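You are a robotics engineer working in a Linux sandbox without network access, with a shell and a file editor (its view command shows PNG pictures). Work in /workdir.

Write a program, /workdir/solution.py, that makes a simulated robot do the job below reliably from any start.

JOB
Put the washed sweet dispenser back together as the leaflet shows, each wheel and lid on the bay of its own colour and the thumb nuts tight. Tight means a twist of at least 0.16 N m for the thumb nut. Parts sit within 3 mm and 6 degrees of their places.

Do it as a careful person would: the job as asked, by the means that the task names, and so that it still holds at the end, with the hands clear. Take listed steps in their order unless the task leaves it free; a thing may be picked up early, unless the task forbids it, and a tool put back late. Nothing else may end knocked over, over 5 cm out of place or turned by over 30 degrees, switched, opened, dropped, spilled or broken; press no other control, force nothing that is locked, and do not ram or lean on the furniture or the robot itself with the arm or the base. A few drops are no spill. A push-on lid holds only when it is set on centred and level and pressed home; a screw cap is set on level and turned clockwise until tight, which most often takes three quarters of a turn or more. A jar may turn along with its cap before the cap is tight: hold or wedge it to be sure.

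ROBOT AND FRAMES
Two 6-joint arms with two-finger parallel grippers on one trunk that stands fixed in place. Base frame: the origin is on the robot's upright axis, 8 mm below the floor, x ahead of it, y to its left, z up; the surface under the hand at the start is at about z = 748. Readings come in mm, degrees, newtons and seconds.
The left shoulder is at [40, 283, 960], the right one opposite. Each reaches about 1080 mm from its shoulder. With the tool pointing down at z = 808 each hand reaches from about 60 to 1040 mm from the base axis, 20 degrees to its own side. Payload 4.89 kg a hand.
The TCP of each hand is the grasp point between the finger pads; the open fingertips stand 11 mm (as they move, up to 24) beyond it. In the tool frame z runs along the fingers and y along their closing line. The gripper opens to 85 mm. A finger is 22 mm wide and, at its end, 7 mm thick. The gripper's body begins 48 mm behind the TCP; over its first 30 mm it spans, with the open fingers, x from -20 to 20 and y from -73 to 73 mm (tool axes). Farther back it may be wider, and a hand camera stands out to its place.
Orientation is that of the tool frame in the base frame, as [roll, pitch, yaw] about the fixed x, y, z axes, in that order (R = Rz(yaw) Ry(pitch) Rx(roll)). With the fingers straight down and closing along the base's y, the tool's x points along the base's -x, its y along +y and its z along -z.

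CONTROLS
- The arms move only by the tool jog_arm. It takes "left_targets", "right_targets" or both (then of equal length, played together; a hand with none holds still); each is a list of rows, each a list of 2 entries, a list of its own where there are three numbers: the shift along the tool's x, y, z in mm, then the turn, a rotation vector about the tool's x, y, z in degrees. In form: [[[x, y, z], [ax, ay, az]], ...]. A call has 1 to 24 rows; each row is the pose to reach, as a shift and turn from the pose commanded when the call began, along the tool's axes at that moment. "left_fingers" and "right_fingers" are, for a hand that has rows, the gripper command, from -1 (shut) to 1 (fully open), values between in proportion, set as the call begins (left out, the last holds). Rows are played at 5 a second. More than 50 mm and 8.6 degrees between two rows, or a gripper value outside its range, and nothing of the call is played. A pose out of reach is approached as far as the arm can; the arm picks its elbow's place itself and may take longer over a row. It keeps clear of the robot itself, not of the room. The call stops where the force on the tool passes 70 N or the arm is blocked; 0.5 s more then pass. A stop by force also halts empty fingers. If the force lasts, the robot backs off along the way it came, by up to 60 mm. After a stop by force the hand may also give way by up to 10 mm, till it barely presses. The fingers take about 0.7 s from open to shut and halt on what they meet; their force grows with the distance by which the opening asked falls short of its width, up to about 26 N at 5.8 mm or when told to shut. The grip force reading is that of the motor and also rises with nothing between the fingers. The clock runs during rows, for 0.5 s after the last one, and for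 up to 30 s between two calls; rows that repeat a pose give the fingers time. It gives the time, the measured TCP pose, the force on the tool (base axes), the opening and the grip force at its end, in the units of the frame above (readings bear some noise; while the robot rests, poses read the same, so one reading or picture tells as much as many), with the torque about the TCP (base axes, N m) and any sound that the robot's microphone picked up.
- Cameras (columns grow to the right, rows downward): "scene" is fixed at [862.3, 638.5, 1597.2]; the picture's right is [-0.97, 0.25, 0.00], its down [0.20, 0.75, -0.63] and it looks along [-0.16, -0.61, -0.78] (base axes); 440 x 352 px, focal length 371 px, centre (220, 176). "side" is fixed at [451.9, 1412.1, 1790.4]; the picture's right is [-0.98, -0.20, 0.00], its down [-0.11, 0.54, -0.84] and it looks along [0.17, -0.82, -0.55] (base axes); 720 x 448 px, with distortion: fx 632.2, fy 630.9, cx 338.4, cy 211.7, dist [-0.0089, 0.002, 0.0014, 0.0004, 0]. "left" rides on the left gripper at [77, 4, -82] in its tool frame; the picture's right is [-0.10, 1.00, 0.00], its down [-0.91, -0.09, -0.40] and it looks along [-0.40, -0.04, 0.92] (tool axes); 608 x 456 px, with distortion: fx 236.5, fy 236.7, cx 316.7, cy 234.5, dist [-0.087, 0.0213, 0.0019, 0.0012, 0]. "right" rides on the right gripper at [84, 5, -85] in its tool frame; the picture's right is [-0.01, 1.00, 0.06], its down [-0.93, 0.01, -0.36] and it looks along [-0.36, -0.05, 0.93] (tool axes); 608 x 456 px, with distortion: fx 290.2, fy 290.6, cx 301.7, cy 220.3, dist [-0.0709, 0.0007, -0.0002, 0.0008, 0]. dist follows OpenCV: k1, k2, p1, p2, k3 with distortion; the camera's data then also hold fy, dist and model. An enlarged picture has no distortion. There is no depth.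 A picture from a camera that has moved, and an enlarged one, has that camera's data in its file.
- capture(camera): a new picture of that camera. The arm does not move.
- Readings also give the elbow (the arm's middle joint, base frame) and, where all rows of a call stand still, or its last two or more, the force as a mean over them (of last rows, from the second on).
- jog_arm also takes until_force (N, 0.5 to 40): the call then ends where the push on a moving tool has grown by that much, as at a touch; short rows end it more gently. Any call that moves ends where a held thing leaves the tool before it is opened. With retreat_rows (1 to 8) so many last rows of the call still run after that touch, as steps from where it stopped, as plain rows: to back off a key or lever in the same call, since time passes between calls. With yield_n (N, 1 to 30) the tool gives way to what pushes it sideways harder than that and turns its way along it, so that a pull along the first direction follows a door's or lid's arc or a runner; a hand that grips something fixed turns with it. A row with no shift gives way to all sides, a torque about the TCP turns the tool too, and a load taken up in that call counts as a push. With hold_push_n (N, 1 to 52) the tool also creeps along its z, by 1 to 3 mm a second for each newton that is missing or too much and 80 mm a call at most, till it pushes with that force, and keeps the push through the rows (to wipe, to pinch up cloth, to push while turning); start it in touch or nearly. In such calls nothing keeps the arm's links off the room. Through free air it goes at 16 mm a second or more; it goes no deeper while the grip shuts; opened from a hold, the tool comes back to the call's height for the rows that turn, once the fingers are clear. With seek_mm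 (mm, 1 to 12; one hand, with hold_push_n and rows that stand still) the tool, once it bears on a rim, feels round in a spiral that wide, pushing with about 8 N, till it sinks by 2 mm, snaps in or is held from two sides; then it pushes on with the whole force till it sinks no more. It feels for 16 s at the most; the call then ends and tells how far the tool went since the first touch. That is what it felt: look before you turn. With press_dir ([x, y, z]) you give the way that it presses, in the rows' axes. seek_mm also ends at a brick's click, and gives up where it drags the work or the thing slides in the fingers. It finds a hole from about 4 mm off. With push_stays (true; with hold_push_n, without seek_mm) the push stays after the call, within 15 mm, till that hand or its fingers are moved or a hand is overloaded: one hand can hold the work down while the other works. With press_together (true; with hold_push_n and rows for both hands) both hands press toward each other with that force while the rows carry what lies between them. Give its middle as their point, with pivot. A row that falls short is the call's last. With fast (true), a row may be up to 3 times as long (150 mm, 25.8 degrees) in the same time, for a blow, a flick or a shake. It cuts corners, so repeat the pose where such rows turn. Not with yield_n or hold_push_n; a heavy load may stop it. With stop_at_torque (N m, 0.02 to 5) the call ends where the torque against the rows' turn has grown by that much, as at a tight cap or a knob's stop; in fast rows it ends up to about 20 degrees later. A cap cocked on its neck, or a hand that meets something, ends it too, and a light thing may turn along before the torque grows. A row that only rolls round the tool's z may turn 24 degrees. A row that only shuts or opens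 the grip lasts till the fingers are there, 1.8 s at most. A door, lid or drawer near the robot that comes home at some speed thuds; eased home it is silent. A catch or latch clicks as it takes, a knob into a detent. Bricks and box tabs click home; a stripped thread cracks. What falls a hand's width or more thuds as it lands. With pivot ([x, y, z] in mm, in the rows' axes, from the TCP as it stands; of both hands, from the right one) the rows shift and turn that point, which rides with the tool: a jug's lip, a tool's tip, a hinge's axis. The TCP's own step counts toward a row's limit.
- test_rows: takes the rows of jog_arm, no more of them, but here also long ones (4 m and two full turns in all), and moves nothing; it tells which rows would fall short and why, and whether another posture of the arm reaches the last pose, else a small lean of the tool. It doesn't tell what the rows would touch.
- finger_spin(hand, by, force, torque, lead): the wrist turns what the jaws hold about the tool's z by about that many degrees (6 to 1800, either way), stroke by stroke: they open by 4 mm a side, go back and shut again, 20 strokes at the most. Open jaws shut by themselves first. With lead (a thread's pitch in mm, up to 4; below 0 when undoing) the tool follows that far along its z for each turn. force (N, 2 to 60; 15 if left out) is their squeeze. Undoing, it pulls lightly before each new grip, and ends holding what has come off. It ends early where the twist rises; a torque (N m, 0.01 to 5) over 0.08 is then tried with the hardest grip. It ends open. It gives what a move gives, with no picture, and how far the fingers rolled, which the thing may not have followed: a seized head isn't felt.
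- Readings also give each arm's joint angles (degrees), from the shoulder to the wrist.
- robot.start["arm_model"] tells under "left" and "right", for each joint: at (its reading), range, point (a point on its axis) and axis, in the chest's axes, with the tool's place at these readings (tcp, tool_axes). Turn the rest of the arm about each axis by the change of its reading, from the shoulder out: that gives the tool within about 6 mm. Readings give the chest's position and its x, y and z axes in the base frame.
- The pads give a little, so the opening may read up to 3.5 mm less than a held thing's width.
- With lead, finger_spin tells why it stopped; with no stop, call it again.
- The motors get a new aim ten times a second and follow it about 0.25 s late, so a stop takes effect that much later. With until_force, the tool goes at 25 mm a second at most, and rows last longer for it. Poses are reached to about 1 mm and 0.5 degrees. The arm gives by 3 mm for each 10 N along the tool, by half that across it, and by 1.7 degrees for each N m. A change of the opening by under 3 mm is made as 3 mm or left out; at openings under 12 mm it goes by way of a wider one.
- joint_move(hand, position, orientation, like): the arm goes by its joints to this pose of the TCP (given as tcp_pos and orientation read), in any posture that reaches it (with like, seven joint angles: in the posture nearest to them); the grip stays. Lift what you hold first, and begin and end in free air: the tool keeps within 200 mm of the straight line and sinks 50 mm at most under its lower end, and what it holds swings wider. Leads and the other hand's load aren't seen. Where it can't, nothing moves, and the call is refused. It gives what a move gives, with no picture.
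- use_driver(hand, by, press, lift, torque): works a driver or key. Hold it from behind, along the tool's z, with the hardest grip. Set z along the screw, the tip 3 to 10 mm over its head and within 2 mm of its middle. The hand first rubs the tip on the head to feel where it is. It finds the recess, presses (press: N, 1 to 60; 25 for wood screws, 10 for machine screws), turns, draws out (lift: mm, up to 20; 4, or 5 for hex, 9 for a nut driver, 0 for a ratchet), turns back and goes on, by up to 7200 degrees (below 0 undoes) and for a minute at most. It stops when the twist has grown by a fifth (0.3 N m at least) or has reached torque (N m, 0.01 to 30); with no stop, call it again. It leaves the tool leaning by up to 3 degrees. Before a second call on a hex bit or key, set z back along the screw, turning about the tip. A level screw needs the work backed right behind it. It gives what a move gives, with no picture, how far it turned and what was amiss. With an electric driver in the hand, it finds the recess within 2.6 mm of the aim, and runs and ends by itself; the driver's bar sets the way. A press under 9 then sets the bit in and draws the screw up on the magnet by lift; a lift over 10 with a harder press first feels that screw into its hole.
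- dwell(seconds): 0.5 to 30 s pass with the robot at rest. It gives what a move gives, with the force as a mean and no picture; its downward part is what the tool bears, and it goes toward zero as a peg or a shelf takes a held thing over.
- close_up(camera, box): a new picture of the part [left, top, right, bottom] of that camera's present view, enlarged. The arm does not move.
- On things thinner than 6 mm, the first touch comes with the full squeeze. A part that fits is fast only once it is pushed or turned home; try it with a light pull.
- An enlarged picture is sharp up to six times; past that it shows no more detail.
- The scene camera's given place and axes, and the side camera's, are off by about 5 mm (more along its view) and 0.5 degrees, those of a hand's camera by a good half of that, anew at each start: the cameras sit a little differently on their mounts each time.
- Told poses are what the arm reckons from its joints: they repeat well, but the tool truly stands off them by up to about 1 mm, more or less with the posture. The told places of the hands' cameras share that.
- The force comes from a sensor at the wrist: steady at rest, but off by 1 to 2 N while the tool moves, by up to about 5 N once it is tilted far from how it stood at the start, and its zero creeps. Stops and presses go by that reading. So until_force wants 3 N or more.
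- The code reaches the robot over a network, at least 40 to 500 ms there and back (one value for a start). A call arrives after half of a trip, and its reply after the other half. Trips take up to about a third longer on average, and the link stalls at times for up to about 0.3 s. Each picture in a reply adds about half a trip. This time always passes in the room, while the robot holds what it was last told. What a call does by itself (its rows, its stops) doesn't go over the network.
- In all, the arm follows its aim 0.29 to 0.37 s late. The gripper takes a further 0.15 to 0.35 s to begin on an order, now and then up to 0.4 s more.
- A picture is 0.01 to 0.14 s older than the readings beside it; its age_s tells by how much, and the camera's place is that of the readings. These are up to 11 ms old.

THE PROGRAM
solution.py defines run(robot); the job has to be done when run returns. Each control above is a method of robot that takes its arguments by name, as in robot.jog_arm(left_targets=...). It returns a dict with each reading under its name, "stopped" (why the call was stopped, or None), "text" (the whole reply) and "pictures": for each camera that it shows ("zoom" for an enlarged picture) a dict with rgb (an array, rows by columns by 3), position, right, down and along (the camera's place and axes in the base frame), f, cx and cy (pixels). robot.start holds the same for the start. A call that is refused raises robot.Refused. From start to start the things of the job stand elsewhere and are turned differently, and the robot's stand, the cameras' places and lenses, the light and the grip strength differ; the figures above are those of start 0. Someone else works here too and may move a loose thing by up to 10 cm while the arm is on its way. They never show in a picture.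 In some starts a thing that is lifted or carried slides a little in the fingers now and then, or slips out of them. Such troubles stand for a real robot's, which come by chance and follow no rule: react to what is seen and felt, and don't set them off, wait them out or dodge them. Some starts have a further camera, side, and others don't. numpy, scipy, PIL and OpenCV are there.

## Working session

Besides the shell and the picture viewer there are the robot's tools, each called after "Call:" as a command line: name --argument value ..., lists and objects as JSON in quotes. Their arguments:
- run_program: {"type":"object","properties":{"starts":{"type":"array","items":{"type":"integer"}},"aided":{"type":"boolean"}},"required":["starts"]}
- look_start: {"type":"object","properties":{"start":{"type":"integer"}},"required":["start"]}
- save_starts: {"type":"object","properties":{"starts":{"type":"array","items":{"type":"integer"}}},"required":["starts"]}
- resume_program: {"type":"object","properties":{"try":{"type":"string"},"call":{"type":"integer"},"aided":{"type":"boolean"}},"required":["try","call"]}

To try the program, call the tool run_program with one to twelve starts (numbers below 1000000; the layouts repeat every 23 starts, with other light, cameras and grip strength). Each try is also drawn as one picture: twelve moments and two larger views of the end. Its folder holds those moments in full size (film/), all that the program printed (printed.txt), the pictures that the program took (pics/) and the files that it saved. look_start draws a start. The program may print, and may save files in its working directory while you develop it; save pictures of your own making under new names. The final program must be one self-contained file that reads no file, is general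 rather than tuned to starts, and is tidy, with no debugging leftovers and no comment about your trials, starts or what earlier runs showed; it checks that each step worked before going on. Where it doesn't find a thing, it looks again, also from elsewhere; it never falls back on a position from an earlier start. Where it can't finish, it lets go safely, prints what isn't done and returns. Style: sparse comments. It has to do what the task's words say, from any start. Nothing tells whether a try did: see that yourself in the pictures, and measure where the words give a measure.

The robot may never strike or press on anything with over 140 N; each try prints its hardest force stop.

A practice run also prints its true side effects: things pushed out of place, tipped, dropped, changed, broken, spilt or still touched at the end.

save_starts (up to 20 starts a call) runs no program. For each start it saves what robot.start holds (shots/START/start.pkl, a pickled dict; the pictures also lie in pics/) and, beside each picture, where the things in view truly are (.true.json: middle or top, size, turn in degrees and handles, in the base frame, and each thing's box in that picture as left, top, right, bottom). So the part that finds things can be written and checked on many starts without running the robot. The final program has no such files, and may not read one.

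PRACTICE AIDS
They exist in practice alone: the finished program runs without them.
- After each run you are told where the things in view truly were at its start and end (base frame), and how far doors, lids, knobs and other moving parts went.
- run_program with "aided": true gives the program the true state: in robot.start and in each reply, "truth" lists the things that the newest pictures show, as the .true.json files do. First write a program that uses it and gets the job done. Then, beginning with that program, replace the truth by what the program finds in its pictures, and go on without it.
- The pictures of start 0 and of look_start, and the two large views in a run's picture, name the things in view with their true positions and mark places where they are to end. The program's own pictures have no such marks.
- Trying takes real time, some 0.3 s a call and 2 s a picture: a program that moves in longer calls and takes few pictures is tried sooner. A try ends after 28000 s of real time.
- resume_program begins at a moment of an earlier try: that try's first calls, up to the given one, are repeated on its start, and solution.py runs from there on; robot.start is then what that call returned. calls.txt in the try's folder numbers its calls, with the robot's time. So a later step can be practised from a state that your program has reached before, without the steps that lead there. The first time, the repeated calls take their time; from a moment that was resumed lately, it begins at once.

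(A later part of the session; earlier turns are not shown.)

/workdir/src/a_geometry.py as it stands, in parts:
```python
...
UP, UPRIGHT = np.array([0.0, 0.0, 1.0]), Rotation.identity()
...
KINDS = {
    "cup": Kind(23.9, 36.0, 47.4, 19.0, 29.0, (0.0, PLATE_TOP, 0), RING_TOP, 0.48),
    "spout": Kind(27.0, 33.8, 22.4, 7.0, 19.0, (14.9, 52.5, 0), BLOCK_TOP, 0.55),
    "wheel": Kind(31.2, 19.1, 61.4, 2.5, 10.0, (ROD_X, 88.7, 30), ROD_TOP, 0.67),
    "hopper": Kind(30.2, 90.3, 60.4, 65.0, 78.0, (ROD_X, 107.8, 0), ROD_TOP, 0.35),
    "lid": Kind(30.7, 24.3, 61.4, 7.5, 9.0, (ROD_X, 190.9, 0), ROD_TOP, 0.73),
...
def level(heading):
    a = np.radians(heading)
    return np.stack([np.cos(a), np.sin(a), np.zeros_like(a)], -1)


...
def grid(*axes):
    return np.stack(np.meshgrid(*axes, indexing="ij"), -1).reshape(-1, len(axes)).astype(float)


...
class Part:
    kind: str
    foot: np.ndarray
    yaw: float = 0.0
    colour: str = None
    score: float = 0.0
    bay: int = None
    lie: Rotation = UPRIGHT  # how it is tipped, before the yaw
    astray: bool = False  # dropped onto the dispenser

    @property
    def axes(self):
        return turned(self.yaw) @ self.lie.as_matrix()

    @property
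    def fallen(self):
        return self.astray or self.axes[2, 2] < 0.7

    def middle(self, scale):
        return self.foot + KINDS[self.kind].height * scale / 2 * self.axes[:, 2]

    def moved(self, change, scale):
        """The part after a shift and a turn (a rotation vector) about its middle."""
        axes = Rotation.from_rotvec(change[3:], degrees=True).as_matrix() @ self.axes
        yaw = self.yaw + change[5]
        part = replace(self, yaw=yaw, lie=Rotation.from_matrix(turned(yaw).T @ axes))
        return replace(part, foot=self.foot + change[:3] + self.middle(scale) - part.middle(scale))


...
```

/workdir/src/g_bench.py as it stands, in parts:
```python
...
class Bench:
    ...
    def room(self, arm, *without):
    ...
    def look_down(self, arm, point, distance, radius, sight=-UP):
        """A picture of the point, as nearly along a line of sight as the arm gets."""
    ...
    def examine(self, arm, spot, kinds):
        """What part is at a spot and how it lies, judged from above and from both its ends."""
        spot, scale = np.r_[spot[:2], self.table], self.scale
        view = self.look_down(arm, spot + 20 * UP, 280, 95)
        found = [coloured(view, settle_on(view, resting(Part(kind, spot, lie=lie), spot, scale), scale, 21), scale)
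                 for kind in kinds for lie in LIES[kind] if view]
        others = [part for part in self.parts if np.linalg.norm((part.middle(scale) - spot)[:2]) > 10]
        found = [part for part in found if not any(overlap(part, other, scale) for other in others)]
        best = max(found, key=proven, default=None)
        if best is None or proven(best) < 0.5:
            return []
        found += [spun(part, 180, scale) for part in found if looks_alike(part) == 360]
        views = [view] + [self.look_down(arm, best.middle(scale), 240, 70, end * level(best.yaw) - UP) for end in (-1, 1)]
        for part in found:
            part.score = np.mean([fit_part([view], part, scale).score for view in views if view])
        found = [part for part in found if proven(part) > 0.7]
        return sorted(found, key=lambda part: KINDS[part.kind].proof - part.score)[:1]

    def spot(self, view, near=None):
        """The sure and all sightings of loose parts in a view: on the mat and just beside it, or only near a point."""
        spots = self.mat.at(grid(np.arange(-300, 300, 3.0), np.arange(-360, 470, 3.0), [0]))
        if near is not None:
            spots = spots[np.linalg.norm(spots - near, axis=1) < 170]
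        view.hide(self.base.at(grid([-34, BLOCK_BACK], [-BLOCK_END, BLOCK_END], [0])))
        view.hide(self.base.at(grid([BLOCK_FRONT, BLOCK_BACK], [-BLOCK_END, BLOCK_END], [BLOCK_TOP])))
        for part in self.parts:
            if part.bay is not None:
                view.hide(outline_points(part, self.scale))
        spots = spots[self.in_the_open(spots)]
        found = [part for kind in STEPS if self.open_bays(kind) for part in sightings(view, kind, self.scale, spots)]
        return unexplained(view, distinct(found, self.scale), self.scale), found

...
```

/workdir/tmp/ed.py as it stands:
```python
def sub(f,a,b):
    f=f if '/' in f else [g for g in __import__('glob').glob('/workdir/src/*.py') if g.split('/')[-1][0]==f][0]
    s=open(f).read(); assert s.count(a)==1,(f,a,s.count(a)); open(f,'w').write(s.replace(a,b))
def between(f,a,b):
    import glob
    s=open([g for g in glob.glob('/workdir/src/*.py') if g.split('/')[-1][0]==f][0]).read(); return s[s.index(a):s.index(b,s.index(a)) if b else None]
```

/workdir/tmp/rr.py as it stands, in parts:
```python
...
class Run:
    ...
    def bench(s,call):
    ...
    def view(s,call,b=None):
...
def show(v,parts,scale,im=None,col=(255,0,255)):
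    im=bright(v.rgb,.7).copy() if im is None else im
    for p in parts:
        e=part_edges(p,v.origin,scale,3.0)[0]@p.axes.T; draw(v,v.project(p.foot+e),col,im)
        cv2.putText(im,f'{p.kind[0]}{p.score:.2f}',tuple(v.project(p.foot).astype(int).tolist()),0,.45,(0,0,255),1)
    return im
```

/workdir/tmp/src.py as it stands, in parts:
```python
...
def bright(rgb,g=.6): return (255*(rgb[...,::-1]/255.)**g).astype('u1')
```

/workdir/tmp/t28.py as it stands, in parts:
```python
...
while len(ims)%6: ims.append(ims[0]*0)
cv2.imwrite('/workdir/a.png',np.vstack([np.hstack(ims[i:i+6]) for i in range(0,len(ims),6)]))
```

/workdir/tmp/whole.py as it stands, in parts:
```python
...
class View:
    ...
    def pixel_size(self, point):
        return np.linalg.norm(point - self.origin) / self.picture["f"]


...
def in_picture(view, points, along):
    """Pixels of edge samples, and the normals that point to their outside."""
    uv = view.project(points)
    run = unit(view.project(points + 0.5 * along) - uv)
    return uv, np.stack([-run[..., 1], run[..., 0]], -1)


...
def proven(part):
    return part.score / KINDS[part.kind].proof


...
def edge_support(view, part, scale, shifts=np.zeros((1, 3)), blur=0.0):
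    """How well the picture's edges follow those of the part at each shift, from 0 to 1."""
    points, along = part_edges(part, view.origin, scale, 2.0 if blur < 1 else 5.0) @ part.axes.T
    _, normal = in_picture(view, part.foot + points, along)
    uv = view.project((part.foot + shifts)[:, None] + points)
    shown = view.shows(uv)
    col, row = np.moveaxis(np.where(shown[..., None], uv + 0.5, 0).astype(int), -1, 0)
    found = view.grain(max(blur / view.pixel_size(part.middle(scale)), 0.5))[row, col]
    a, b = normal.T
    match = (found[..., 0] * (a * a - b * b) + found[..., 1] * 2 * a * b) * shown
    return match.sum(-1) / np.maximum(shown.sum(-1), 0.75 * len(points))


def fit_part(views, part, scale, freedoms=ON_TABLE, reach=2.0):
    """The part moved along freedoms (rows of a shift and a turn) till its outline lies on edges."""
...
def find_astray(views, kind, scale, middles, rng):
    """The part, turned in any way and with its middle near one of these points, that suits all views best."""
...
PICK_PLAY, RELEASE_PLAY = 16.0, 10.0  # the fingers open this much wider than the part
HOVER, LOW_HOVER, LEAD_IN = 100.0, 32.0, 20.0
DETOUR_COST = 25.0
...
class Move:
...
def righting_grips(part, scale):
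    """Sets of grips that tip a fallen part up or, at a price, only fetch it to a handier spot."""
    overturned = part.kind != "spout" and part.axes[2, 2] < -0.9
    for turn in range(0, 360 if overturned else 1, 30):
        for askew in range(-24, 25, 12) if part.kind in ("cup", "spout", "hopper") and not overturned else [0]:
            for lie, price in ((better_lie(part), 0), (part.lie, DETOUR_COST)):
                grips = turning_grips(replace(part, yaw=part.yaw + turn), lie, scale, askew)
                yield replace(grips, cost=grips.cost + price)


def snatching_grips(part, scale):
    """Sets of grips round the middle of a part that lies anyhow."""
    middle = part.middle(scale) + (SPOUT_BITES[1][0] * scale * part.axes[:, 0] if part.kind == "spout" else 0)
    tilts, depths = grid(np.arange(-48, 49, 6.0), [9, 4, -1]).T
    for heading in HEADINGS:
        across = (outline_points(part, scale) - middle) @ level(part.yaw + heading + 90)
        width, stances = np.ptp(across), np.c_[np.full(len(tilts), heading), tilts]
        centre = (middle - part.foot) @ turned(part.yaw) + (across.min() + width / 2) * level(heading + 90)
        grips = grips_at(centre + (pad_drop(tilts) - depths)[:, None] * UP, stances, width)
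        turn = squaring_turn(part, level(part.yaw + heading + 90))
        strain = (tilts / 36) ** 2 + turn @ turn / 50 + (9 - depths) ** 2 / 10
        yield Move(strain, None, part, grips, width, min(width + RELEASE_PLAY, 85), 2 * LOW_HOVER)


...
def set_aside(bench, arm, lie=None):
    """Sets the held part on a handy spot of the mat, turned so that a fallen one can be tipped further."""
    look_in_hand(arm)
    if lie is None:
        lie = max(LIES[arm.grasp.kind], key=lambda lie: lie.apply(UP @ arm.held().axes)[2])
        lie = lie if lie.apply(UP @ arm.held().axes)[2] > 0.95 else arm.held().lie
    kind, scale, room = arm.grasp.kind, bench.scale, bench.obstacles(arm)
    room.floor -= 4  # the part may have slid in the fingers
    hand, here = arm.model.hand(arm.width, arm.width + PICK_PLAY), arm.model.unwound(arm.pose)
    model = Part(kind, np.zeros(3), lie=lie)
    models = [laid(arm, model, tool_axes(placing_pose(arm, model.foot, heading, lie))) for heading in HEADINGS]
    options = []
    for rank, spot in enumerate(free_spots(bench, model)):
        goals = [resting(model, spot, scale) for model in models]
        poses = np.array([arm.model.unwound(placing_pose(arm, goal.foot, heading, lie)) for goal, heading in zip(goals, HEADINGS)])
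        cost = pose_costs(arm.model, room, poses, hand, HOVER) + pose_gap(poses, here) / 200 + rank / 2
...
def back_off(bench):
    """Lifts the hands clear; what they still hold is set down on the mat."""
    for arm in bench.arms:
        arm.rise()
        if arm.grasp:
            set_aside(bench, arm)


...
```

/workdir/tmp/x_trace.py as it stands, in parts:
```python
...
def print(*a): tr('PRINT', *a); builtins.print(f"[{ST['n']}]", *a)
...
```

Call:
run_program --starts '[0,3,7,10,11]' --aided true

```text
start 0: the program ran to its end; ended at 378 s after 139 calls; force stops 0; side effects: none; picture: runs/032_start0/film.png
truly, at the start (base frame, mm): catch cup middle [637.0, -151.0, 766.0], turned 17.0 degrees; spout middle [918.0, -112.0, 765.0], turned 17.0 degrees; portion wheel middle [916.0, -313.0, 758.0], turned 168.0 degrees; hopper middle [976.0, -8.0, 793.0], turned -56.0 degrees; hopper lid middle [630.0, -1.0, 760.0], turned -58.0 degrees; catch cup middle [903.0, 249.0, 766.0], turned 23.0 degrees; spout middle [660.0, 170.0, 765.0], turned -165.0 degrees; portion wheel middle [847.0, 167.0, 758.0], turned -92.0 degrees; hopper middle [911.0, -189.0, 793.0], turned 139.0 degrees; hopper lid middle [779.0, -233.0, 760.0], turned -115.0 degrees; catch cup middle [651.0, 91.0, 766.0], turned 9.0 degrees; spout middle [637.0, -78.0, 765.0], turned -139.0 degrees; portion wheel middle [696.0, 296.0, 758.0], turned -34.0 degrees; hopper middle [1007.0, 203.0, 793.0], turned 78.0 degrees; hopper lid middle [679.0, -273.0, 760.0], turned 142.0 degrees; thumb nut middle [793.0, 292.0, 757.0], turned -29.0 degrees
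truly, at the end (base frame, mm): catch cup middle [637.0, -151.0, 766.0], turned 17.0 degrees; spout middle [918.0, -112.0, 765.0], turned 17.0 degrees; portion wheel middle [916.0, -313.0, 758.0], turned 168.0 degrees; hopper middle [976.0, -8.0, 793.0], turned -56.0 degrees; hopper lid middle [629.0, -3.0, 760.0], turned -58.0 degrees; catch cup middle [829.0, 774.0, 31.0], turned 127.0 degrees; spout middle [660.0, 170.0, 765.0], turned -165.0 degrees; portion wheel middle [847.0, 167.0, 758.0], turned -92.0 degrees; hopper middle [911.0, -189.0, 793.0], turned 139.0 degrees; hopper lid middle [779.0, -233.0, 760.0], turned -115.0 degrees; catch cup middle [740.0, -106.0, 775.0], turned 9.0 degrees; spout middle [637.0, -78.0, 765.0], turned -139.0 degrees; portion wheel middle [696.0, 296.0, 758.0], turned -34.0 degrees; hopper middle [1007.0, 203.0, 793.0], turned 78.0 degrees; hopper lid middle [679.0, -273.0, 760.0], turned 142.0 degrees; thumb nut middle [793.0, 292.0, 757.0], turned -29.0 degrees
[74] Setback: drop.
[118] Setback: no grip takes a cup to its place.
[137] Setback: no grip takes a cup to its place.
[139] Not done: cup of the red bay, cup of the yellow bay, spout of the red bay, spout of the yellow bay, spout of the green bay, wheel of the red bay, wheel of the yellow bay, wheel of the green bay, hopper of the red bay, hopper of the yellow bay, hopper of the green bay, lid of the red bay, lid of the yellow bay, lid of the green bay, nut of the red bay, nut of the yellow bay, nut of the green bay.
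rods [[848.0, 58.0], [832.0, -30.0], [815.0, -119.0]] yaw -100 z [775, 817, 846, 901, 951, 972]

start 3: the simulator could not run this start; take another

start 7: the program ran to its end; ended at 508 s after 177 calls; force stops 0; side effects: none; picture: runs/032_start7/film.png
truly, at the start (base frame, mm): catch cup middle [697.0, -806.0, 752.0], turned -47.0 degrees; spout middle [556.0, -291.0, 750.0], turned -125.0 degrees; portion wheel middle [764.0, -553.0, 743.0], turned -65.0 degrees; hopper middle [852.0, -371.0, 779.0], turned 123.0 degrees; hopper lid middle [745.0, -268.0, 745.0], turned 174.0 degrees; catch cup middle [829.0, -169.0, 752.0], turned -87.0 degrees; spout middle [519.0, -362.0, 750.0], turned -112.0 degrees; portion wheel middle [614.0, -196.0, 743.0], turned -17.0 degrees; hopper middle [619.0, -654.0, 779.0], turned -154.0 degrees; hopper lid middle [424.0, -534.0, 745.0], turned 168.0 degrees; catch cup middle [471.0, -651.0, 752.0], turned 129.0 degrees; spout middle [479.0, -412.0, 750.0], turned -93.0 degrees; portion wheel middle [757.0, -108.0, 743.0], turned 99.0 degrees; hopper middle [889.0, -285.0, 779.0], turned 126.0 degrees; hopper lid middle [528.0, -702.0, 745.0], turned -134.0 degrees; thumb nut middle [660.0, -114.0, 742.0], turned 73.0 degrees
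truly, at the end (base frame, mm): catch cup middle [583.0, -515.0, 760.0], turned -41.0 degrees; spout middle [556.0, -291.0, 750.0], turned -125.0 degrees; portion wheel middle [764.0, -553.0, 743.0], turned -65.0 degrees; hopper middle [852.0, -371.0, 779.0], turned 123.0 degrees; hopper lid middle [745.0, -268.0, 745.0], turned 174.0 degrees; catch cup middle [829.0, -169.0, 752.0], turned -87.0 degrees; spout middle [519.0, -362.0, 750.0], turned -112.0 degrees; portion wheel middle [614.0, -196.0, 743.0], turned -17.0 degrees; hopper middle [619.0, -654.0, 779.0], turned -154.0 degrees; hopper lid middle [424.0, -534.0, 745.0], turned 168.0 degrees; catch cup middle [612.0, -477.0, 760.0], turned 126.0 degrees; spout middle [479.0, -412.0, 750.0], turned -93.0 degrees; portion wheel middle [757.0, -108.0, 743.0], turned 99.0 degrees; hopper middle [889.0, -285.0, 779.0], turned 126.0 degrees; hopper lid middle [528.0, -702.0, 745.0], turned -134.0 degrees; thumb nut middle [660.0, -114.0, 742.0], turned 73.0 degrees
[55] Setback: the cup is not where it was.
[105] Setback: drop.
[153] Setback: no grip takes a cup to its place.
[175] Setback: no grip takes a cup to its place.
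[177] Not done: cup of the red bay, cup of the yellow bay, spout of the red bay, spout of the yellow bay, spout of the green bay, wheel of the red bay, wheel of the yellow bay, wheel of the green bay, hopper of the red bay, hopper of the yellow bay, hopper of the green bay, lid of the red bay, lid of the yellow bay, lid of the green bay, nut of the red bay, nut of the yellow bay, nut of the green bay.
rods [[712.0, -364.0], [684.0, -452.0], [657.0, -539.0]] yaw -107 z [760, 803, 833, 888, 939, 960]

start 10: the program ran to its end; ended at 1086 s after 391 calls; force stops 0; side effects: none; picture: runs/032_start10/film.png
truly, at the start (base frame, mm): catch cup middle [631.0, -141.0, 758.0], turned 38.0 degrees; spout middle [692.0, 178.0, 757.0], turned -157.0 degrees; portion wheel middle [938.0, 156.0, 750.0], turned 34.0 degrees; hopper middle [982.0, -151.0, 783.0], turned -169.0 degrees; hopper lid middle [409.0, 105.0, 752.0], turned 18.0 degrees; catch cup middle [836.0, -148.0, 758.0], turned -92.0 degrees; spout middle [656.0, 142.0, 757.0], turned -163.0 degrees; portion wheel middle [867.0, 49.0, 750.0], turned 120.0 degrees; hopper middle [496.0, -111.0, 783.0], turned 164.0 degrees; hopper lid middle [492.0, 136.0, 752.0], turned 27.0 degrees; catch cup middle [564.0, 118.0, 758.0], turned 158.0 degrees; spout middle [352.0, -79.0, 757.0], turned 14.0 degrees; portion wheel middle [726.0, -147.0, 750.0], turned -143.0 degrees; hopper middle [916.0, -95.0, 783.0], turned 101.0 degrees; hopper lid middle [442.0, -320.0, 752.0], turned 18.0 degrees; thumb nut middle [877.0, 224.0, 749.0], turned -49.0 degrees
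truly, at the end (base frame, mm): catch cup middle [737.0, 57.0, 766.0], turned -161.0 degrees; spout middle [522.0, -62.0, 758.0], turned 19.0 degrees; portion wheel middle [938.0, 156.0, 750.0], turned 34.0 degrees; hopper middle [982.0, -151.0, 783.0], turned -169.0 degrees; hopper lid middle [409.0, 105.0, 752.0], turned 18.0 degrees; catch cup middle [575.0, 17.0, 766.0], turned -70.0 degrees; spout middle [656.0, 142.0, 757.0], turned -163.0 degrees; portion wheel middle [870.0, 49.0, 750.0], turned 121.0 degrees; hopper middle [495.0, -111.0, 783.0], turned 164.0 degrees; hopper lid middle [492.0, 136.0, 752.0], turned 27.0 degrees; catch cup middle [655.0, 37.0, 766.0], turned -163.0 degrees; spout middle [352.0, -79.0, 757.0], turned 14.0 degrees; portion wheel middle [726.0, -147.0, 750.0], turned -143.0 degrees; hopper middle [916.0, -95.0, 783.0], turned 101.0 degrees; hopper lid middle [442.0, -320.0, 752.0], turned 18.0 degrees; thumb nut middle [877.0, 224.0, 749.0], turned -49.0 degrees
[54] Setback: the cup is not where it was.
[108] Setback: drop.
[289] Setback: drop.
[341] Setback: drop.
[366] Setback: no grip takes a spout to its place.
[390] Setback: no grip takes a spout to its place.
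[391] Not done: spout of the red bay, spout of the yellow bay, spout of the green bay, wheel of the red bay, wheel of the yellow bay, wheel of the green bay, hopper of the red bay, hopper of the yellow bay, hopper of the green bay, lid of the red bay, lid of the yellow bay, lid of the green bay, nut of the red bay, nut of the yellow bay, nut of the green bay.
rods [[753.0, -12.0], [672.0, -32.0], [591.0, -51.0]] yaw -167 z [766, 805, 832, 883, 929, 948]

start 11: the program ran to its end; ended at 533 s after 176 calls; force stops 0; side effects: none; picture: runs/032_start11/film.png
truly, at the start (base frame, mm): catch cup middle [679.0, -128.0, 751.0], turned -158.0 degrees; spout middle [881.0, -151.0, 750.0], turned 150.0 degrees; portion wheel middle [684.0, 419.0, 743.0], turned -134.0 degrees; hopper middle [943.0, 172.0, 775.0], turned -148.0 degrees; hopper lid middle [603.0, 241.0, 746.0], turned 70.0 degrees; catch cup middle [574.0, 406.0, 751.0], turned 92.0 degrees; spout middle [633.0, 130.0, 750.0], turned -72.0 degrees; portion wheel middle [671.0, 325.0, 743.0], turned -169.0 degrees; hopper middle [871.0, 343.0, 775.0], turned -179.0 degrees; hopper lid middle [839.0, -31.0, 746.0], turned -174.0 degrees; catch cup middle [651.0, 199.0, 751.0], turned 39.0 degrees; spout middle [628.0, -4.0, 750.0], turned -73.0 degrees; portion wheel middle [916.0, -4.0, 743.0], turned 5.0 degrees; hopper middle [836.0, 452.0, 775.0], turned -147.0 degrees; hopper lid middle [1061.0, -97.0, 746.0], turned 126.0 degrees; thumb nut middle [586.0, 153.0, 742.0], turned 151.0 degrees
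truly, at the end (base frame, mm): catch cup middle [722.0, 88.0, 759.0], turned -155.0 degrees; spout middle [881.0, -151.0, 750.0], turned 150.0 degrees; portion wheel middle [684.0, 419.0, 743.0], turned -134.0 degrees; hopper middle [943.0, 172.0, 775.0], turned -148.0 degrees; hopper lid middle [603.0, 241.0, 746.0], turned 70.0 degrees; catch cup middle [786.0, 294.0, 755.0], turned 117.0 degrees; spout middle [633.0, 130.0, 750.0], turned -72.0 degrees; portion wheel middle [671.0, 325.0, 743.0], turned -169.0 degrees; hopper middle [937.0, 279.0, 775.0], turned -178.0 degrees; hopper lid middle [839.0, -31.0, 746.0], turned -174.0 degrees; catch cup middle [651.0, 199.0, 751.0], turned 39.0 degrees; spout middle [628.0, -4.0, 750.0], turned -73.0 degrees; portion wheel middle [916.0, -4.0, 743.0], turned 5.0 degrees; hopper middle [836.0, 452.0, 775.0], turned -147.0 degrees; hopper lid middle [1061.0, -97.0, 746.0], turned 126.0 degrees; thumb nut middle [586.0, 153.0, 742.0], turned 151.0 degrees
[78] Setback: drop.
[111] Setback: a hopper has been moved.
[168] Setback: there is no room to set a part down.
[169] Setback: there is no room to set a part down.
[170] Setback: there is no room to set a part down.
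[171] Setback: there is no room to set a part down.
[176] Not done: cup of the red bay, cup of the yellow bay, spout of the red bay, spout of the yellow bay, spout of the green bay, wheel of the red bay, wheel of the yellow bay, wheel of the green bay, hopper of the red bay, hopper of the yellow bay, hopper of the green bay, lid of the red bay, lid of the yellow bay, lid of the green bay, nut of the red bay, nut of the yellow bay, nut of the green bay.
rods [[835.0, 221.0], [811.0, 144.0], [787.0, 67.0]] yaw -107 z [759, 797, 823, 871, 916, 934]
```

```bash
cd /workdir && for n in 0 7 10 11; do echo == $n; grep "DROPPED\|EXAM\|ASTRAY\|MOVE\|PRINT" runs/032_start$n/trace.txt | grep -v "\[\]$" | cut -c1-170; done; tail -22 runs/032_start11/trace.txt | cut -c1-150; ls runs/032_start3
```

```text
== 0
[49 101s] MOVE cup None [650.8  91.5 747.9] -> (2, [740.0, -105.0, 757.0]) left grip [ -1.2   0.2  42.3 170.   -6. ] cost 1
[64 157s] MOVE cup None [902.7 249.5 747.9] -> (0, [773.0, 72.0, 757.0]) left grip [ -1.2   0.2  42.3 170.   -6. ] cost 1
[74 184s] DROPPED cup [20.  75.6 99.9]
[74 184s] PRINT Setback: drop.
[118 316s]   EXAM [1229.8  243.5  765.9] {'cup'} [('cup', 85, 79, '0.56', '')]
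[118 316s] PRINT Setback: no grip takes a cup to its place.
[137 367s]   EXAM [1243.9  241.9  770.3] {'cup'} [('cup', 85, 79, '0.51', '')]
[137 367s] PRINT Setback: no grip takes a cup to its place.
[139 378s] PRINT Not done: cup of the red bay, cup of the yellow bay, spout of the red bay, spout of the yellow bay, spout of the green bay, wheel of the red bay, wheel o
== 7
[50 114s] MOVE cup None [ 470.  -650.8  733. ] -> (2, [582.0, -516.0, 742.0]) right grip [ -1.1   0.4  42.4 160.   -6. ] cost 1
[55 150s] PRINT Setback: the cup is not where it was.
[79 223s]   EXAM [ 503.7 -585.1  733. ] {'cup'} [('cup', 0, 0, '0.72', 'err [-0.1 -0.  -0.7] tilt 0 dyaw -7.0')]
[79 223s] MOVE cup None [ 696.7 -806.1  733. ] -> (2, [582.0, -516.0, 742.0]) right grip [ -1.1   0.4  42.4 160.   -6. ] cost 1
[95 265s] MOVE cup None [ 503.9 -585.   733. ] -> (1, [610.0, -428.0, 742.0]) right grip [ -1.1   0.2  42.4 170.   -6. ] cost 1
[105 290s] DROPPED cup [ 16.7 -41.   98.5]
[105 290s] PRINT Setback: drop.
[153 435s]   EXAM [1093.1 -434.9  733. ] {'cup'} [('cup', 85, 235, '0.51', '')]
[153 435s] PRINT Setback: no grip takes a cup to its place.
[175 497s]   EXAM [1080.8 -426.4  755.7] {'cup'} [('cup', 86, 235, '0.49', '')]
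[175 497s] PRINT Setback: no grip takes a cup to its place.
[177 508s] PRINT Not done: cup of the red bay, cup of the yellow bay, spout of the red bay, spout of the yellow bay, spout of the green bay, wheel of the red bay, wheel o
== 10
[49 102s] MOVE cup None [563.7 117.6 741.3] -> (1, [656.0, 37.0, 750.0]) right grip [ -0.4   1.1  41.3 110.   -6. ] cost 1
[54 140s] PRINT Setback: the cup is not where it was.
[80 215s]   EXAM [614.6 114.3 741.3] {'cup'} [('cup', 0, -3, '0.79', 'err [-0.  -0.6 -0.1] tilt 0 dyaw -10.3')]
[80 215s] MOVE cup None [ 836.7 -148.1  741.3] -> (2, [574.0, 18.0, 750.0]) right grip [ 0.2  1.2 41.3 80.  -6. ] cost 1
[98 262s] MOVE cup None [615.  114.4 741.3] -> (0, [737.0, 57.0, 750.0]) right grip [ 0.4  1.1 41.3 70.  -6. ] cost 2
[108 285s] DROPPED cup [ 16.3  80.1 108.1]
[108 285s] PRINT Setback: drop.
[177 458s]   ASTRAY cup 0.77 [-12.4  93.5  32.3] tilt 177 err [-0.  -0.5 -0.8] tilt 177 dyaw -124.6
[183 494s]   ASTRAY cup 0.46 [-17.9   5.9  26.6] tilt 98 
[189 531s]   ASTRAY cup 0.59 [ -14.4 -114.8    2.2] tilt 103 
[189 531s] MOVE cup None [736.9  67.6 787.8] -> None right grip [  1.6  -3.   -1.2 300.  -12. ] cost 1
[212 607s]   EXAM [362.4  21.4 757.9] ['cup'] [('cup', 180, -6, '0.77', 'err [ 0.4 -0.5 -0.1] tilt 180 dyaw 78.7')]
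[212 607s] MOVE cup None [362.4  20.5 774.6] -> None right grip [  8.7   0.   -7.    0.  -48. ] cost 5
[238 668s]   EXAM [385.8   5.4 762. ] ['cup'] [('cup', 85, 281, '0.72', 'err [-0.5 -1.1 -0. ] tilt 86 dyaw -1.3')]
[238 668s] MOVE cup None [379.4  20.3 760.7] -> None right grip [ 25.3  -0.   10.9   0.  -36. ] cost 4
[263 732s]   EXAM [362.4  21.4 757.9] ['cup'] [('cup', 0, 0, '0.72', 'err [-0.7 -1.1 -0.1] tilt 0 dyaw -13.5')]
[263 732s] MOVE cup None [362.3  20.9 741.3] -> (1, [656.0, 37.0, 750.0]) right grip [ -0.2   1.2  41.3 100.   -6. ] cost 1
[279 772s] MOVE cup None [ 630.9 -141.6  741.3] -> (0, [737.0, 57.0, 750.0]) right grip [ -0.9   0.8  41.3 140.   -6. ] cost 2
[289 799s] DROPPED cup [  1.3 141.9 108.1]
[289 799s] PRINT Setback: drop.
[312 860s]   EXAM [807.1  60.9 741.3] {'cup'} [('cup', 0, -3, '0.77', 'err [-0.1 -0.2 -0.1] tilt 0 dyaw 14.3')]
[312 860s] MOVE cup None [806.9  60.8 741.3] -> (0, [737.0, 57.0, 750.0]) left grip [  2.3   0.8  42.   20.  -12. ] cost 2
[331 911s] MOVE spout None [689.8 182.7 741.3] -> (2, [578.0, 4.0, 790.0]) left grip [ -2.8   0.   32.8 180.  -12. ] cost 9
[341 934s] DROPPED spout [  35.7 -115.3  109.8]
[341 934s] PRINT Setback: drop.
[366 1004s]   EXAM [522.  -59.4 756.9] {'spout'} [('spout', 90, 109, '0.76', 'err [ 0.3 -0.1  6. ] tilt 90 dyaw -0.2')]
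[366 1004s] PRINT Setback: no grip takes a spout to its place.
[390 1076s]   EXAM [522.3 -62.1 764. ] {'spout'} [('spout', 90, 110, '0.79', 'err [ 0.3 -0.3  6. ] tilt 90 dyaw 1.1')]
[390 1076s] PRINT Setback: no grip takes a spout to its place.
[391 1086s] PRINT Not done: spout of the red bay, spout of the yellow bay, spout of the green bay, wheel of the red bay, wheel of the yellow bay, wheel of the green bay, 
== 11
[51 131s] MOVE cup None [ 678.9 -127.7  735.1] -> (2, [722.0, 88.0, 743.0]) left grip [ -2.1   1.2  41.5 150.  -12. ] cost 1
[68 197s] MOVE cup None [574.3 406.5 735.1] -> (0, [770.0, 241.0, 743.0]) left grip [ -2.3   0.8  41.5 160.  -12. ] cost 1
[78 226s] DROPPED cup [ -1.5 143.6 112.3]
[78 226s] PRINT Setback: drop.
[109 318s]   EXAM [786.4 297.3 751.1] {'cup'} [('cup', 180, 0, '0.35', 'err [ 1.7  4.3 -3.9] tilt 16 dyaw 151.0')]
[109 318s] MOVE hopper None [871.9 343.2 735.1] -> None left grip [  0.    0.   90.4 160.    0. ] cost 0
[111 329s] PRINT Setback: a hopper has been moved.
[134 401s]   EXAM [937.  279.6 735.1] {'hopper'} [('hopper', 0, 0, '0.49', 'err [-0.3  0.4  0.3] tilt 0 dyaw -2.0')]
[158 476s]   EXAM [791.6 302.1 735.1] {'cup'} [('cup', 180, 0, '0.34', 'err [ 2.1  4.  -3.9] tilt 16 dyaw 151.0')]
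[158 476s] MOVE cup None [786.1 298.  767.1] -> None left grip [  8.8  -0.   -5.6 180.   48. ] cost 13
[168 502s] PRINT Setback: there is no room to set a part down.
[169 502s] PRINT Setback: there is no room to set a part down.
[170 502s] PRINT Setback: there is no room to set a part down.
[171 502s] PRINT Setback: there is no room to set a part down.
[176 533s] PRINT Not done: cup of the red bay, cup of the yellow bay, spout of the red bay, spout of the yellow bay, spout of the green bay, wheel of the red bay, wheel o
[158 476s]   EXAM [791.6 302.1 735.1] {'cup'} [('cup', 180, 0, '0.34', 'err [ 2.1  4.  -3.9] tilt 16 dyaw 151.0')]
[158 476s] SURVEY 18 Frame(origin=array([745.9, 164.4, 735.1]), yaw=np.float64(342.667842816611), scale=np.float64(0.8902527661049433)) leaflet 1.06 h
[158 476s] MOVE cup None [786.1 298.  767.1] -> None left grip [  8.8  -0.   -5.6 180.   48. ] cost 13
[159 485s]    jog_arm l [786.4 307.  826. ] F [-1.3 -0.6  1. ] w 58.8 
[160 486s]    jog_arm l [786.3 307.  825.8] F [-1.3 -0.6  1.1] w 58.8 
[162 491s]    jog_arm l [785.9 306.5 801.4] F [-0.8 -0.5  1.6] w 58.8 
[163 491s]   seen cup 0.45 [0.4 0.1 0. ] err [ 2.4  4.1 -3.9] tilt 16 dyaw -123.0
[164 496s]    jog_arm l [786.8 307.1 761.4] F [-1.1 -0.7  1.3] w 58.8 
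[165 498s]    jog_arm l [786.8 307.1 761.5] F [-1.2 -0.6  1.3] w 40.7 
[168 502s]   in hand cup 0.78 [  9.4   0.  -10.6] [-0.   3.6 -0. ] err [1.6 5.4 9.1] tilt 18 dyaw 61.6
[168 502s] PRINT Setback: there is no room to set a part down.
[169 502s]   in hand cup 0.76 [-0.  -0.   0.1] [-0.   0.1  0. ] err [1.6 5.4 9.1] tilt 18 dyaw 61.6
[169 502s] PRINT Setback: there is no room to set a part down.
[170 502s]   in hand cup 0.73 [ 0.  0. -0.] [0.  0.1 0. ] err [1.6 5.4 9.1] tilt 18 dyaw 61.6
[170 502s] PRINT Setback: there is no room to set a part down.
[171 502s]   in hand cup 0.78 [ 0. -0.  0.] [-0.  -0.2  0. ] err [1.6 5.3 9.1] tilt 18 dyaw 61.6
[171 502s] PRINT Setback: there is no room to set a part down.
[172 502s]   in hand cup 0.79 [-0.  0. -0.] [-0.   0.1 -0. ] err [1.6 5.4 9.1] tilt 18 dyaw 61.6
[173 523s]    jog_arm l [785.8 307.5 761.1] F [-0.5 -0.4  2.2] w 40.7 stopped in row 9 (left hand): the force on the tool changed by as much as was as
[174 525s]    jog_arm l [785.7 307.5 761.2] F [-1.6 -0.4  0.8] w 50.8 
[176 533s] PRINT Not done: cup of the red bay, cup of the yellow bay, spout of the red bay, spout of the yellow bay, spout of the green bay, wheel of 
[176 533s] cpu 101.845316017ls: cannot access 'runs/032_start3': No such file or directory
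```

```bash
cd /workdir/tmp && cat > t29.py <<'E'
from rr import *
import sys
# last picture of each successful exam/astray
ims=[]
for name in sys.argv[1:]:
    R=Run(name)
    for r in R.rec:
        if r[0]=='survey' and r[1]>60:
            b=R.bench(r[1]); ex=[q for q in R.rec if q[0] in('exam','astray') and r[1]-45<q[1]<=r[1]]
            for p in b.parts:
                if p.fallen:
                    q=min(ex,key=lambda q:np.linalg.norm((q[2] if q[0]=='exam' else q[3]['foot'])-p.foot),default=None)
                    if q is None: continue
                    _,a,v=R.view(q[1]-(4 if q[0]=='exam' else 2),b); im=show(v,[p],b.scale); cv2.putText(im,f'{name} {r[1]}',(5,25),0,.8,(0,0,255),2); ims.append(cv2.resize(im,(400,300)))
ims=ims[:12]
while len(ims)%3: ims.append(ims[0]*0)
cv2.imwrite('/workdir/a.png',np.vstack([np.hstack(ims[i:i+3]) for i in range(0,len(ims),3)]))
E
python3 t29.py 032_start0 032_start7 032_start10 032_start11 2>&1 | tail -3
```

```text
    b=b or s.bench(call); f=s.pics[call]; p=json.load(open(f[:-3]+'json')); p['rgb']=cv2.imread(f)[...,::-1].copy()
                            ~~~~~~^^^^^^
KeyError: 362
```

View /workdir/a.png

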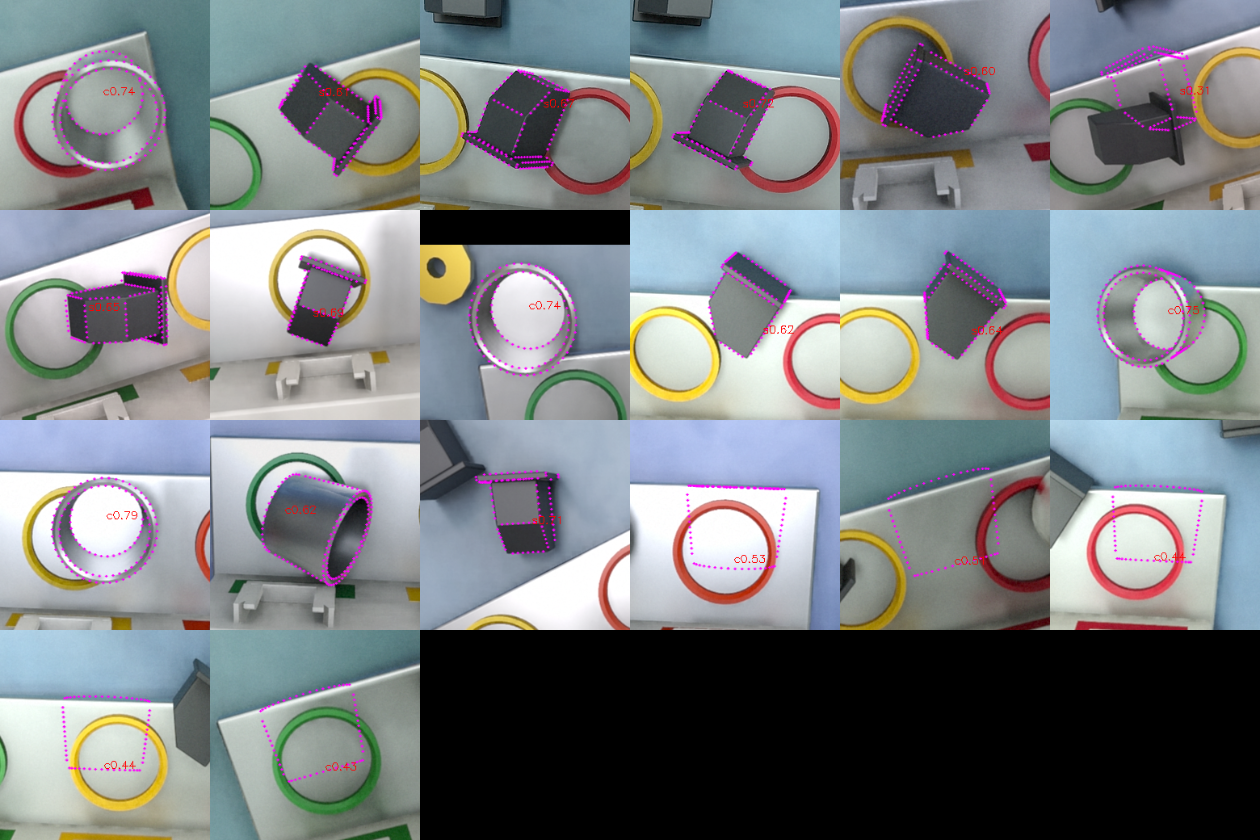

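```bash
cd /workdir/tmp; cat > t29.py <<'E'
from rr import *
import sys
ims=[]
for arg in sys.argv[1:]:
    name,c=arg.split(':'); R=Run(name); cs=[k for k in R.pics if k<=int(c)][-3:]
    for k in cs:
        b,a,v=R.view(k); im=bright(v.rgb,.7).copy(); cv2.putText(im,f'{name} {k}',(5,25),0,.8,(0,0,255),2); ims.append(cv2.resize(im,(360,270)))
cv2.imwrite('/workdir/a.png',np.vstack([np.hstack(ims[i:i+3]) for i in range(0,len(ims),3)]))
E
python3 t29.py 032_start0:118 032_start7:153 032_start10:366 032_start11:109 2>&1 | tail -3
```

```text
(no output)
```

View /workdir/a.png

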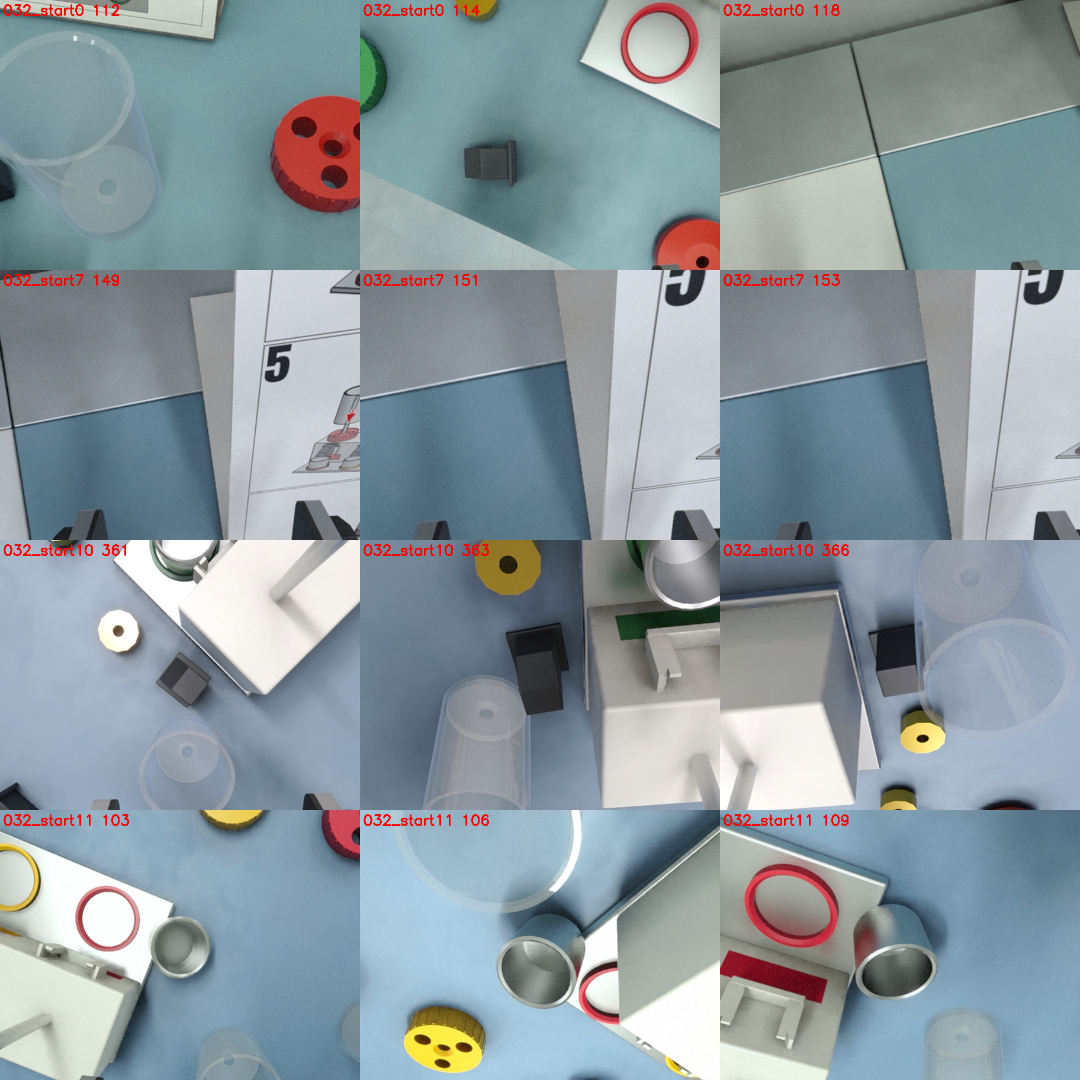

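```bash
cd /workdir/tmp && cat > e24.py <<'E'
from ed import *
sub('f','''    _, normal = in_picture(view, part.foot + points, along)
''','''    uv, normal = in_picture(view, part.foot + points, along)
    if part.fallen and not blur:  # a rim seen edge on would count several times
        _, single = np.unique(uv * view.pixel_size(part.foot) // 2.5, axis=0, return_index=True)
        points, normal = points[single], normal[single]
''')
sub('g',between('g','        views = [view] + [self.look_down(arm, best','    def spot('),'''        views = [view] + [self.look_down(arm, best.middle(scale), 240, 70, end * level(best.yaw) - UP) for end in (-1, 1)]
        views = [view for view in views if view]
        for part in found:
            part.score = np.mean([fit_part([view], part, scale).score for view in views])
        best = max(found, key=lambda part: (proven(part) > 0.7, part.score - KINDS[part.kind].proof))
        if len(views) == 3 and best.score < 0.55 and best.kind != "hopper":
            middles = best.middle(scale) + grid(*[np.arange(-16, 17, 4.0)] * 2, np.arange(-4, 17, 4.0))
            leaning = find_astray(views, best.kind, scale, middles, self.rng)
            if leaning.score > max(0.55, 0.9 * KINDS[best.kind].proof):
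                return [leaning]
        return [best] if proven(best) > 0.7 else []

''')
sub('a','# dropped onto the dispenser','# lying anyhow, on or against something')
sub('h','''                yield replace(grips, cost=grips.cost + price)
''','''                yield replace(grips, cost=grips.cost + price)
    for grips in snatching_grips(replace(part, astray=True), scale):
        yield replace(grips, cost=grips.cost + 2 * DETOUR_COST)
''')
sub('h','''        yield Move(strain, None, part, grips, width, min(width + RELEASE_PLAY, 85), 2 * LOW_HOVER)''','''        if width < 78:
            yield Move(strain, None, part, grips, width, min(width + RELEASE_PLAY, 85), 2 * LOW_HOVER)''')
sub('i','''    room.floor -= 4  # the''','''    room.floor -= 12 if arm.grasp.astray else 4  # the''')
sub('i','''            set_aside(bench, arm)
''','''            arm.grasp.astray = True
            set_aside(bench, arm)
''')
E
python3 e24.py; cat > t30.py <<'E'
# regression of examine over recorded exams
from rr import *
import sys,time
from multiprocessing import Pool
np.set_printoptions(suppress=True,precision=0)
def job(name):
    R=Run(name); out=[]; last=0
    old={int(m[1]):m[2] for l in open(R.dir+'/trace.txt') if (m:=re.match(r"\[(\d+) \d+s\] +EXAM.* \[\((.*?'[\d.]+')",l))}
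    for r in R.rec:
        if r[0]=='hand': last=r[1]
        if r[0]!='exam': continue
        cs=[c for c in R.pics if last<c<=r[1]][-3:]; last=r[1]; b=R.bench(r[1]); spot=np.r_[r[2][:2],b.table]
        V=[R.view(c,b)[2] for c in cs]; V=[v for v in V if np.linalg.norm(v.origin-spot)<335]
        if not V or (len(V)==1 and r[1] not in old): continue
        b.parts=[p for p in b.parts if np.linalg.norm((p.middle(b.scale)-spot)[:2])>60 or p.kind not in r[3]]
        it=iter(V+[None]*2); b.look_down=lambda *a: next(it); t=time.process_time()
        res=b.examine(b.arms[0],spot,r[3]); T=r[4] and (r[4]['things'] if isinstance(r[4],dict) else r[4])
        near=[(t['name'][-5:],t['tilt']) for t in T or [] if np.linalg.norm((t['centre']-spot)[:2])<30]
        if res or r[1] in old: out.append(f"{name[:3]}:{R.n}:{r[1]} {len(V)}v old {old.get(r[1])} new "+''.join(f"{p.kind} {np.degrees(np.arccos(p.axes[2,2].clip(-1,1))):.0f} {p.score:.2f}{' ASTRAY'*p.astray}" for p in res)+f" {near or ''}".replace("'",''))
    return out
for o in Pool(2).imap(job,sys.argv[1:]):
    for l in o: print(l.replace("'",'').replace(',',''),flush=True)
E
cd ../runs; L=$(grep -l EXAM 021*/trace.txt 024*/trace.txt 025*/trace.txt 026*/trace.txt 029*/trace.txt 032*/trace.txt | cut -d/ -f1); cd ../tmp; time OMP_NUM_THREADS=1 timeout 570 python3 t30.py $L > o1.txt 2>&1; wc -l o1.txt; grep "^03" o1.txt; tail -3 o1.txt
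```

```text
27 o1.txt
021:10:812 3v old lid 180 1 0.54 new lid 180 0.72 [(r lid 180)]
021:10:837 3v old nut 90 20 0.63 new nut 90 0.63 [(b nut 90)]
021:10:861 3v old nut 180 8 0.67 new nut 180 0.70 [(b nut 180)]
real	9m30.009s
user	0m0.308s
sys	0m0.041s
```

```bash
cd /workdir/tmp && cat o1.txt | cut -c1-100; pkill -f t30.py; cd ../runs; L=$(grep -l EXAM 032*/trace.txt 025*/trace.txt 026*/trace.txt 029*/trace.txt | cut -d/ -f1); cd ../tmp; (OMP_NUM_THREADS=1 nohup python3 t30.py $L > o2.txt 2>&1 &) ; sleep 500; cat o2.txt | cut -c1-100
```

```text
021:10:72 3v old None new hopper 90 0.41 [(opper 90)]
021:10:99 3v old hopper 180 0 0.42 new hopper 180 0.46 [(opper 180)]
021:10:124 3v old hopper 90 250 0.37 new hopper 90 0.40 [(opper 90)]
021:10:147 3v old cup 86 210 0.65 new cup 85 0.73 [(h cup 86)]
021:10:229 3v old cup 180 11 0.44 new cup 180 0.75 [(h cup 180)]
021:10:256 3v old cup 85 201 0.70 new cup 85 0.77 [(h cup 86)]
021:10:283 3v old spout 90 171 0.73 new spout 90 0.75 [(spout 90)]
021:10:327 3v old hopper 180 0 0.46 new hopper 180 0.50 [(opper 180)]
021:10:333 3v old spout 90 170 0.79 new spout 90 0.80 [(spout 90)]
021:10:347 3v old None new hopper 90 0.50 [(opper 90)]
021:10:355 3v old cup 86 201 0.68 new cup 86 0.75 [(h cup 86)]
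021:10:362 3v old cup 180 7 0.42 new cup 180 0.80 [(h cup 180)]
021:10:410 3v old None new hopper 90 0.33 [(opper 90)]
021:10:459 3v old hopper 90 250 0.50 new hopper 90 0.53 [(opper 90)]
021:10:521 3v old spout 0 292 0.78 new spout 0 0.78 [(spout 0)]
021:10:528 3v old hopper 180 0 0.46 new hopper 180 0.50 [(opper 180)]
021:10:534 3v old spout 90 170 0.78 new spout 90 0.80 [(spout 90)]
021:10:548 3v old None new hopper 90 0.52 [(opper 90)]
021:10:564 3v old cup 86 201 0.66 new cup 85 0.76 [(h cup 86)]
021:10:571 3v old cup 180 13 0.38 new cup 180 0.78 [(h cup 180)]
021:10:613 3v old None new hopper 90 0.38 [(opper 90)]
021:10:655 3v old None new hopper 90 0.40 [(opper 90)]
021:10:716 3v old wheel 90 460 0.66 new wheel 90 0.70 [(wheel 90)]
021:10:786 3v old lid 90 30 0.60 new lid 90 0.68 [(r lid 90)]
021:10:812 3v old lid 180 1 0.54 new lid 180 0.72 [(r lid 180)]
021:10:837 3v old nut 90 20 0.63 new nut 90 0.63 [(b nut 90)]
021:10:861 3v old nut 180 8 0.67 new nut 180 0.70 [(b nut 180)]
032:0:118 1v old cup 85 79 0.56 new cup 85 0.45 
032:0:137 1v old cup 85 79 0.51 new cup 85 0.44 
032:10:80 3v old cup 0 -3 0.79 new cup 0 0.79 [(h cup 0)]
032:10:212 3v old cup 180 -6 0.77 new cup 180 0.82 [(h cup 180)]
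032:10:238 3v old cup 85 281 0.72 new cup 85 0.71 [(h cup 86)]
032:10:263 3v old cup 0 0 0.72 new cup 0 0.72 [(h cup 0)]
032:10:312 3v old cup 0 -3 0.77 new cup 0 0.77 [(h cup 0)]
032:10:366 3v old spout 90 109 0.76 new spout 90 0.77 [(spout 90)]
032:10:390 3v old spout 90 110 0.79 new spout 90 0.81 [(spout 90)]
032:11:101 3v old None new cup 16 0.70 ASTRAY [(h cup 16)]
032:11:109 3v old cup 180 0 0.35 new cup 16 0.68 ASTRAY [(h cup 16)]
032:11:134 3v old hopper 0 0 0.49 new hopper 0 0.49 [(opper 0)]
032:11:142 3v old None new cup 16 0.70 ASTRAY [(h cup 16)]
032:11:150 3v old None new cup 16 0.68 ASTRAY [(h cup 16)]
032:11:158 3v old cup 180 0 0.34 new cup 16 0.67 ASTRAY [(h cup 16)]
032:7:79 3v old cup 0 0 0.72 new cup 0 0.72 [(h cup 0)]
032:7:153 3v old cup 85 235 0.51 new cup 85 0.43 
032:7:175 3v old cup 86 235 0.49 new cup 86 0.41 
025:120:108 3v old hopper 0 3 0.66 new hopper 0 0.66 
025:120:148 3v old cup 0 1 0.71 new cup 0 0.71 
025:120:321 3v old hopper 0 0 0.65 new hopper 0 0.65 
025:123:102 3v old cup 0 0 0.81 new cup 0 0.81 
025:124:151 3v old spout 0 15 0.81 new spout 0 0.81 
025:124:325 3v old hopper 90 19 0.45 new hopper 90 0.46 
025:124:348 3v old hopper 0 1 0.64 new hopper 0 0.64 
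025:127:183 3v old wheel 0 64 0.84 new wheel 0 0.84 
026:125:225 3v old wheel 0 108 0.82 new wheel 0 0.82 
026:126:203 3v old wheel 0 9 0.85 new wheel 0 0.85 
026:132:280 3v old lid 0 0 0.91 new lid 0 0.91 
026:133:208 3v old wheel 0 54 0.86 new wheel 0 0.86 
026:134:209 3v old wheel 0 113 0.87 new wheel 0 0.87 
029:138:132 3v old cup 0 2 0.79 new cup 0 0.79 
029:139:95 3v old cup 0 0 0.77 new cup 0 0.77 
029:142:82 3v old cup 0 3 0.75 new cup 0 0.75 
029:152:78 3v old cup 0 2 0.79 new cup 0 0.79 
029:155:141 3v old spout 90 159 0.77 new spout 90 0.76 
029:155:186 3v old spout 90 269 0.76 new spout 90 0.75 
029:155:213 3v old spout 0 179 0.80 new spout 0 0.80 
029:155:302 3v old wheel 0 14 0.88 new wheel 0 0.88 
029:155:506 3v old nut 0 11 0.94 new nut 0 0.94 
```

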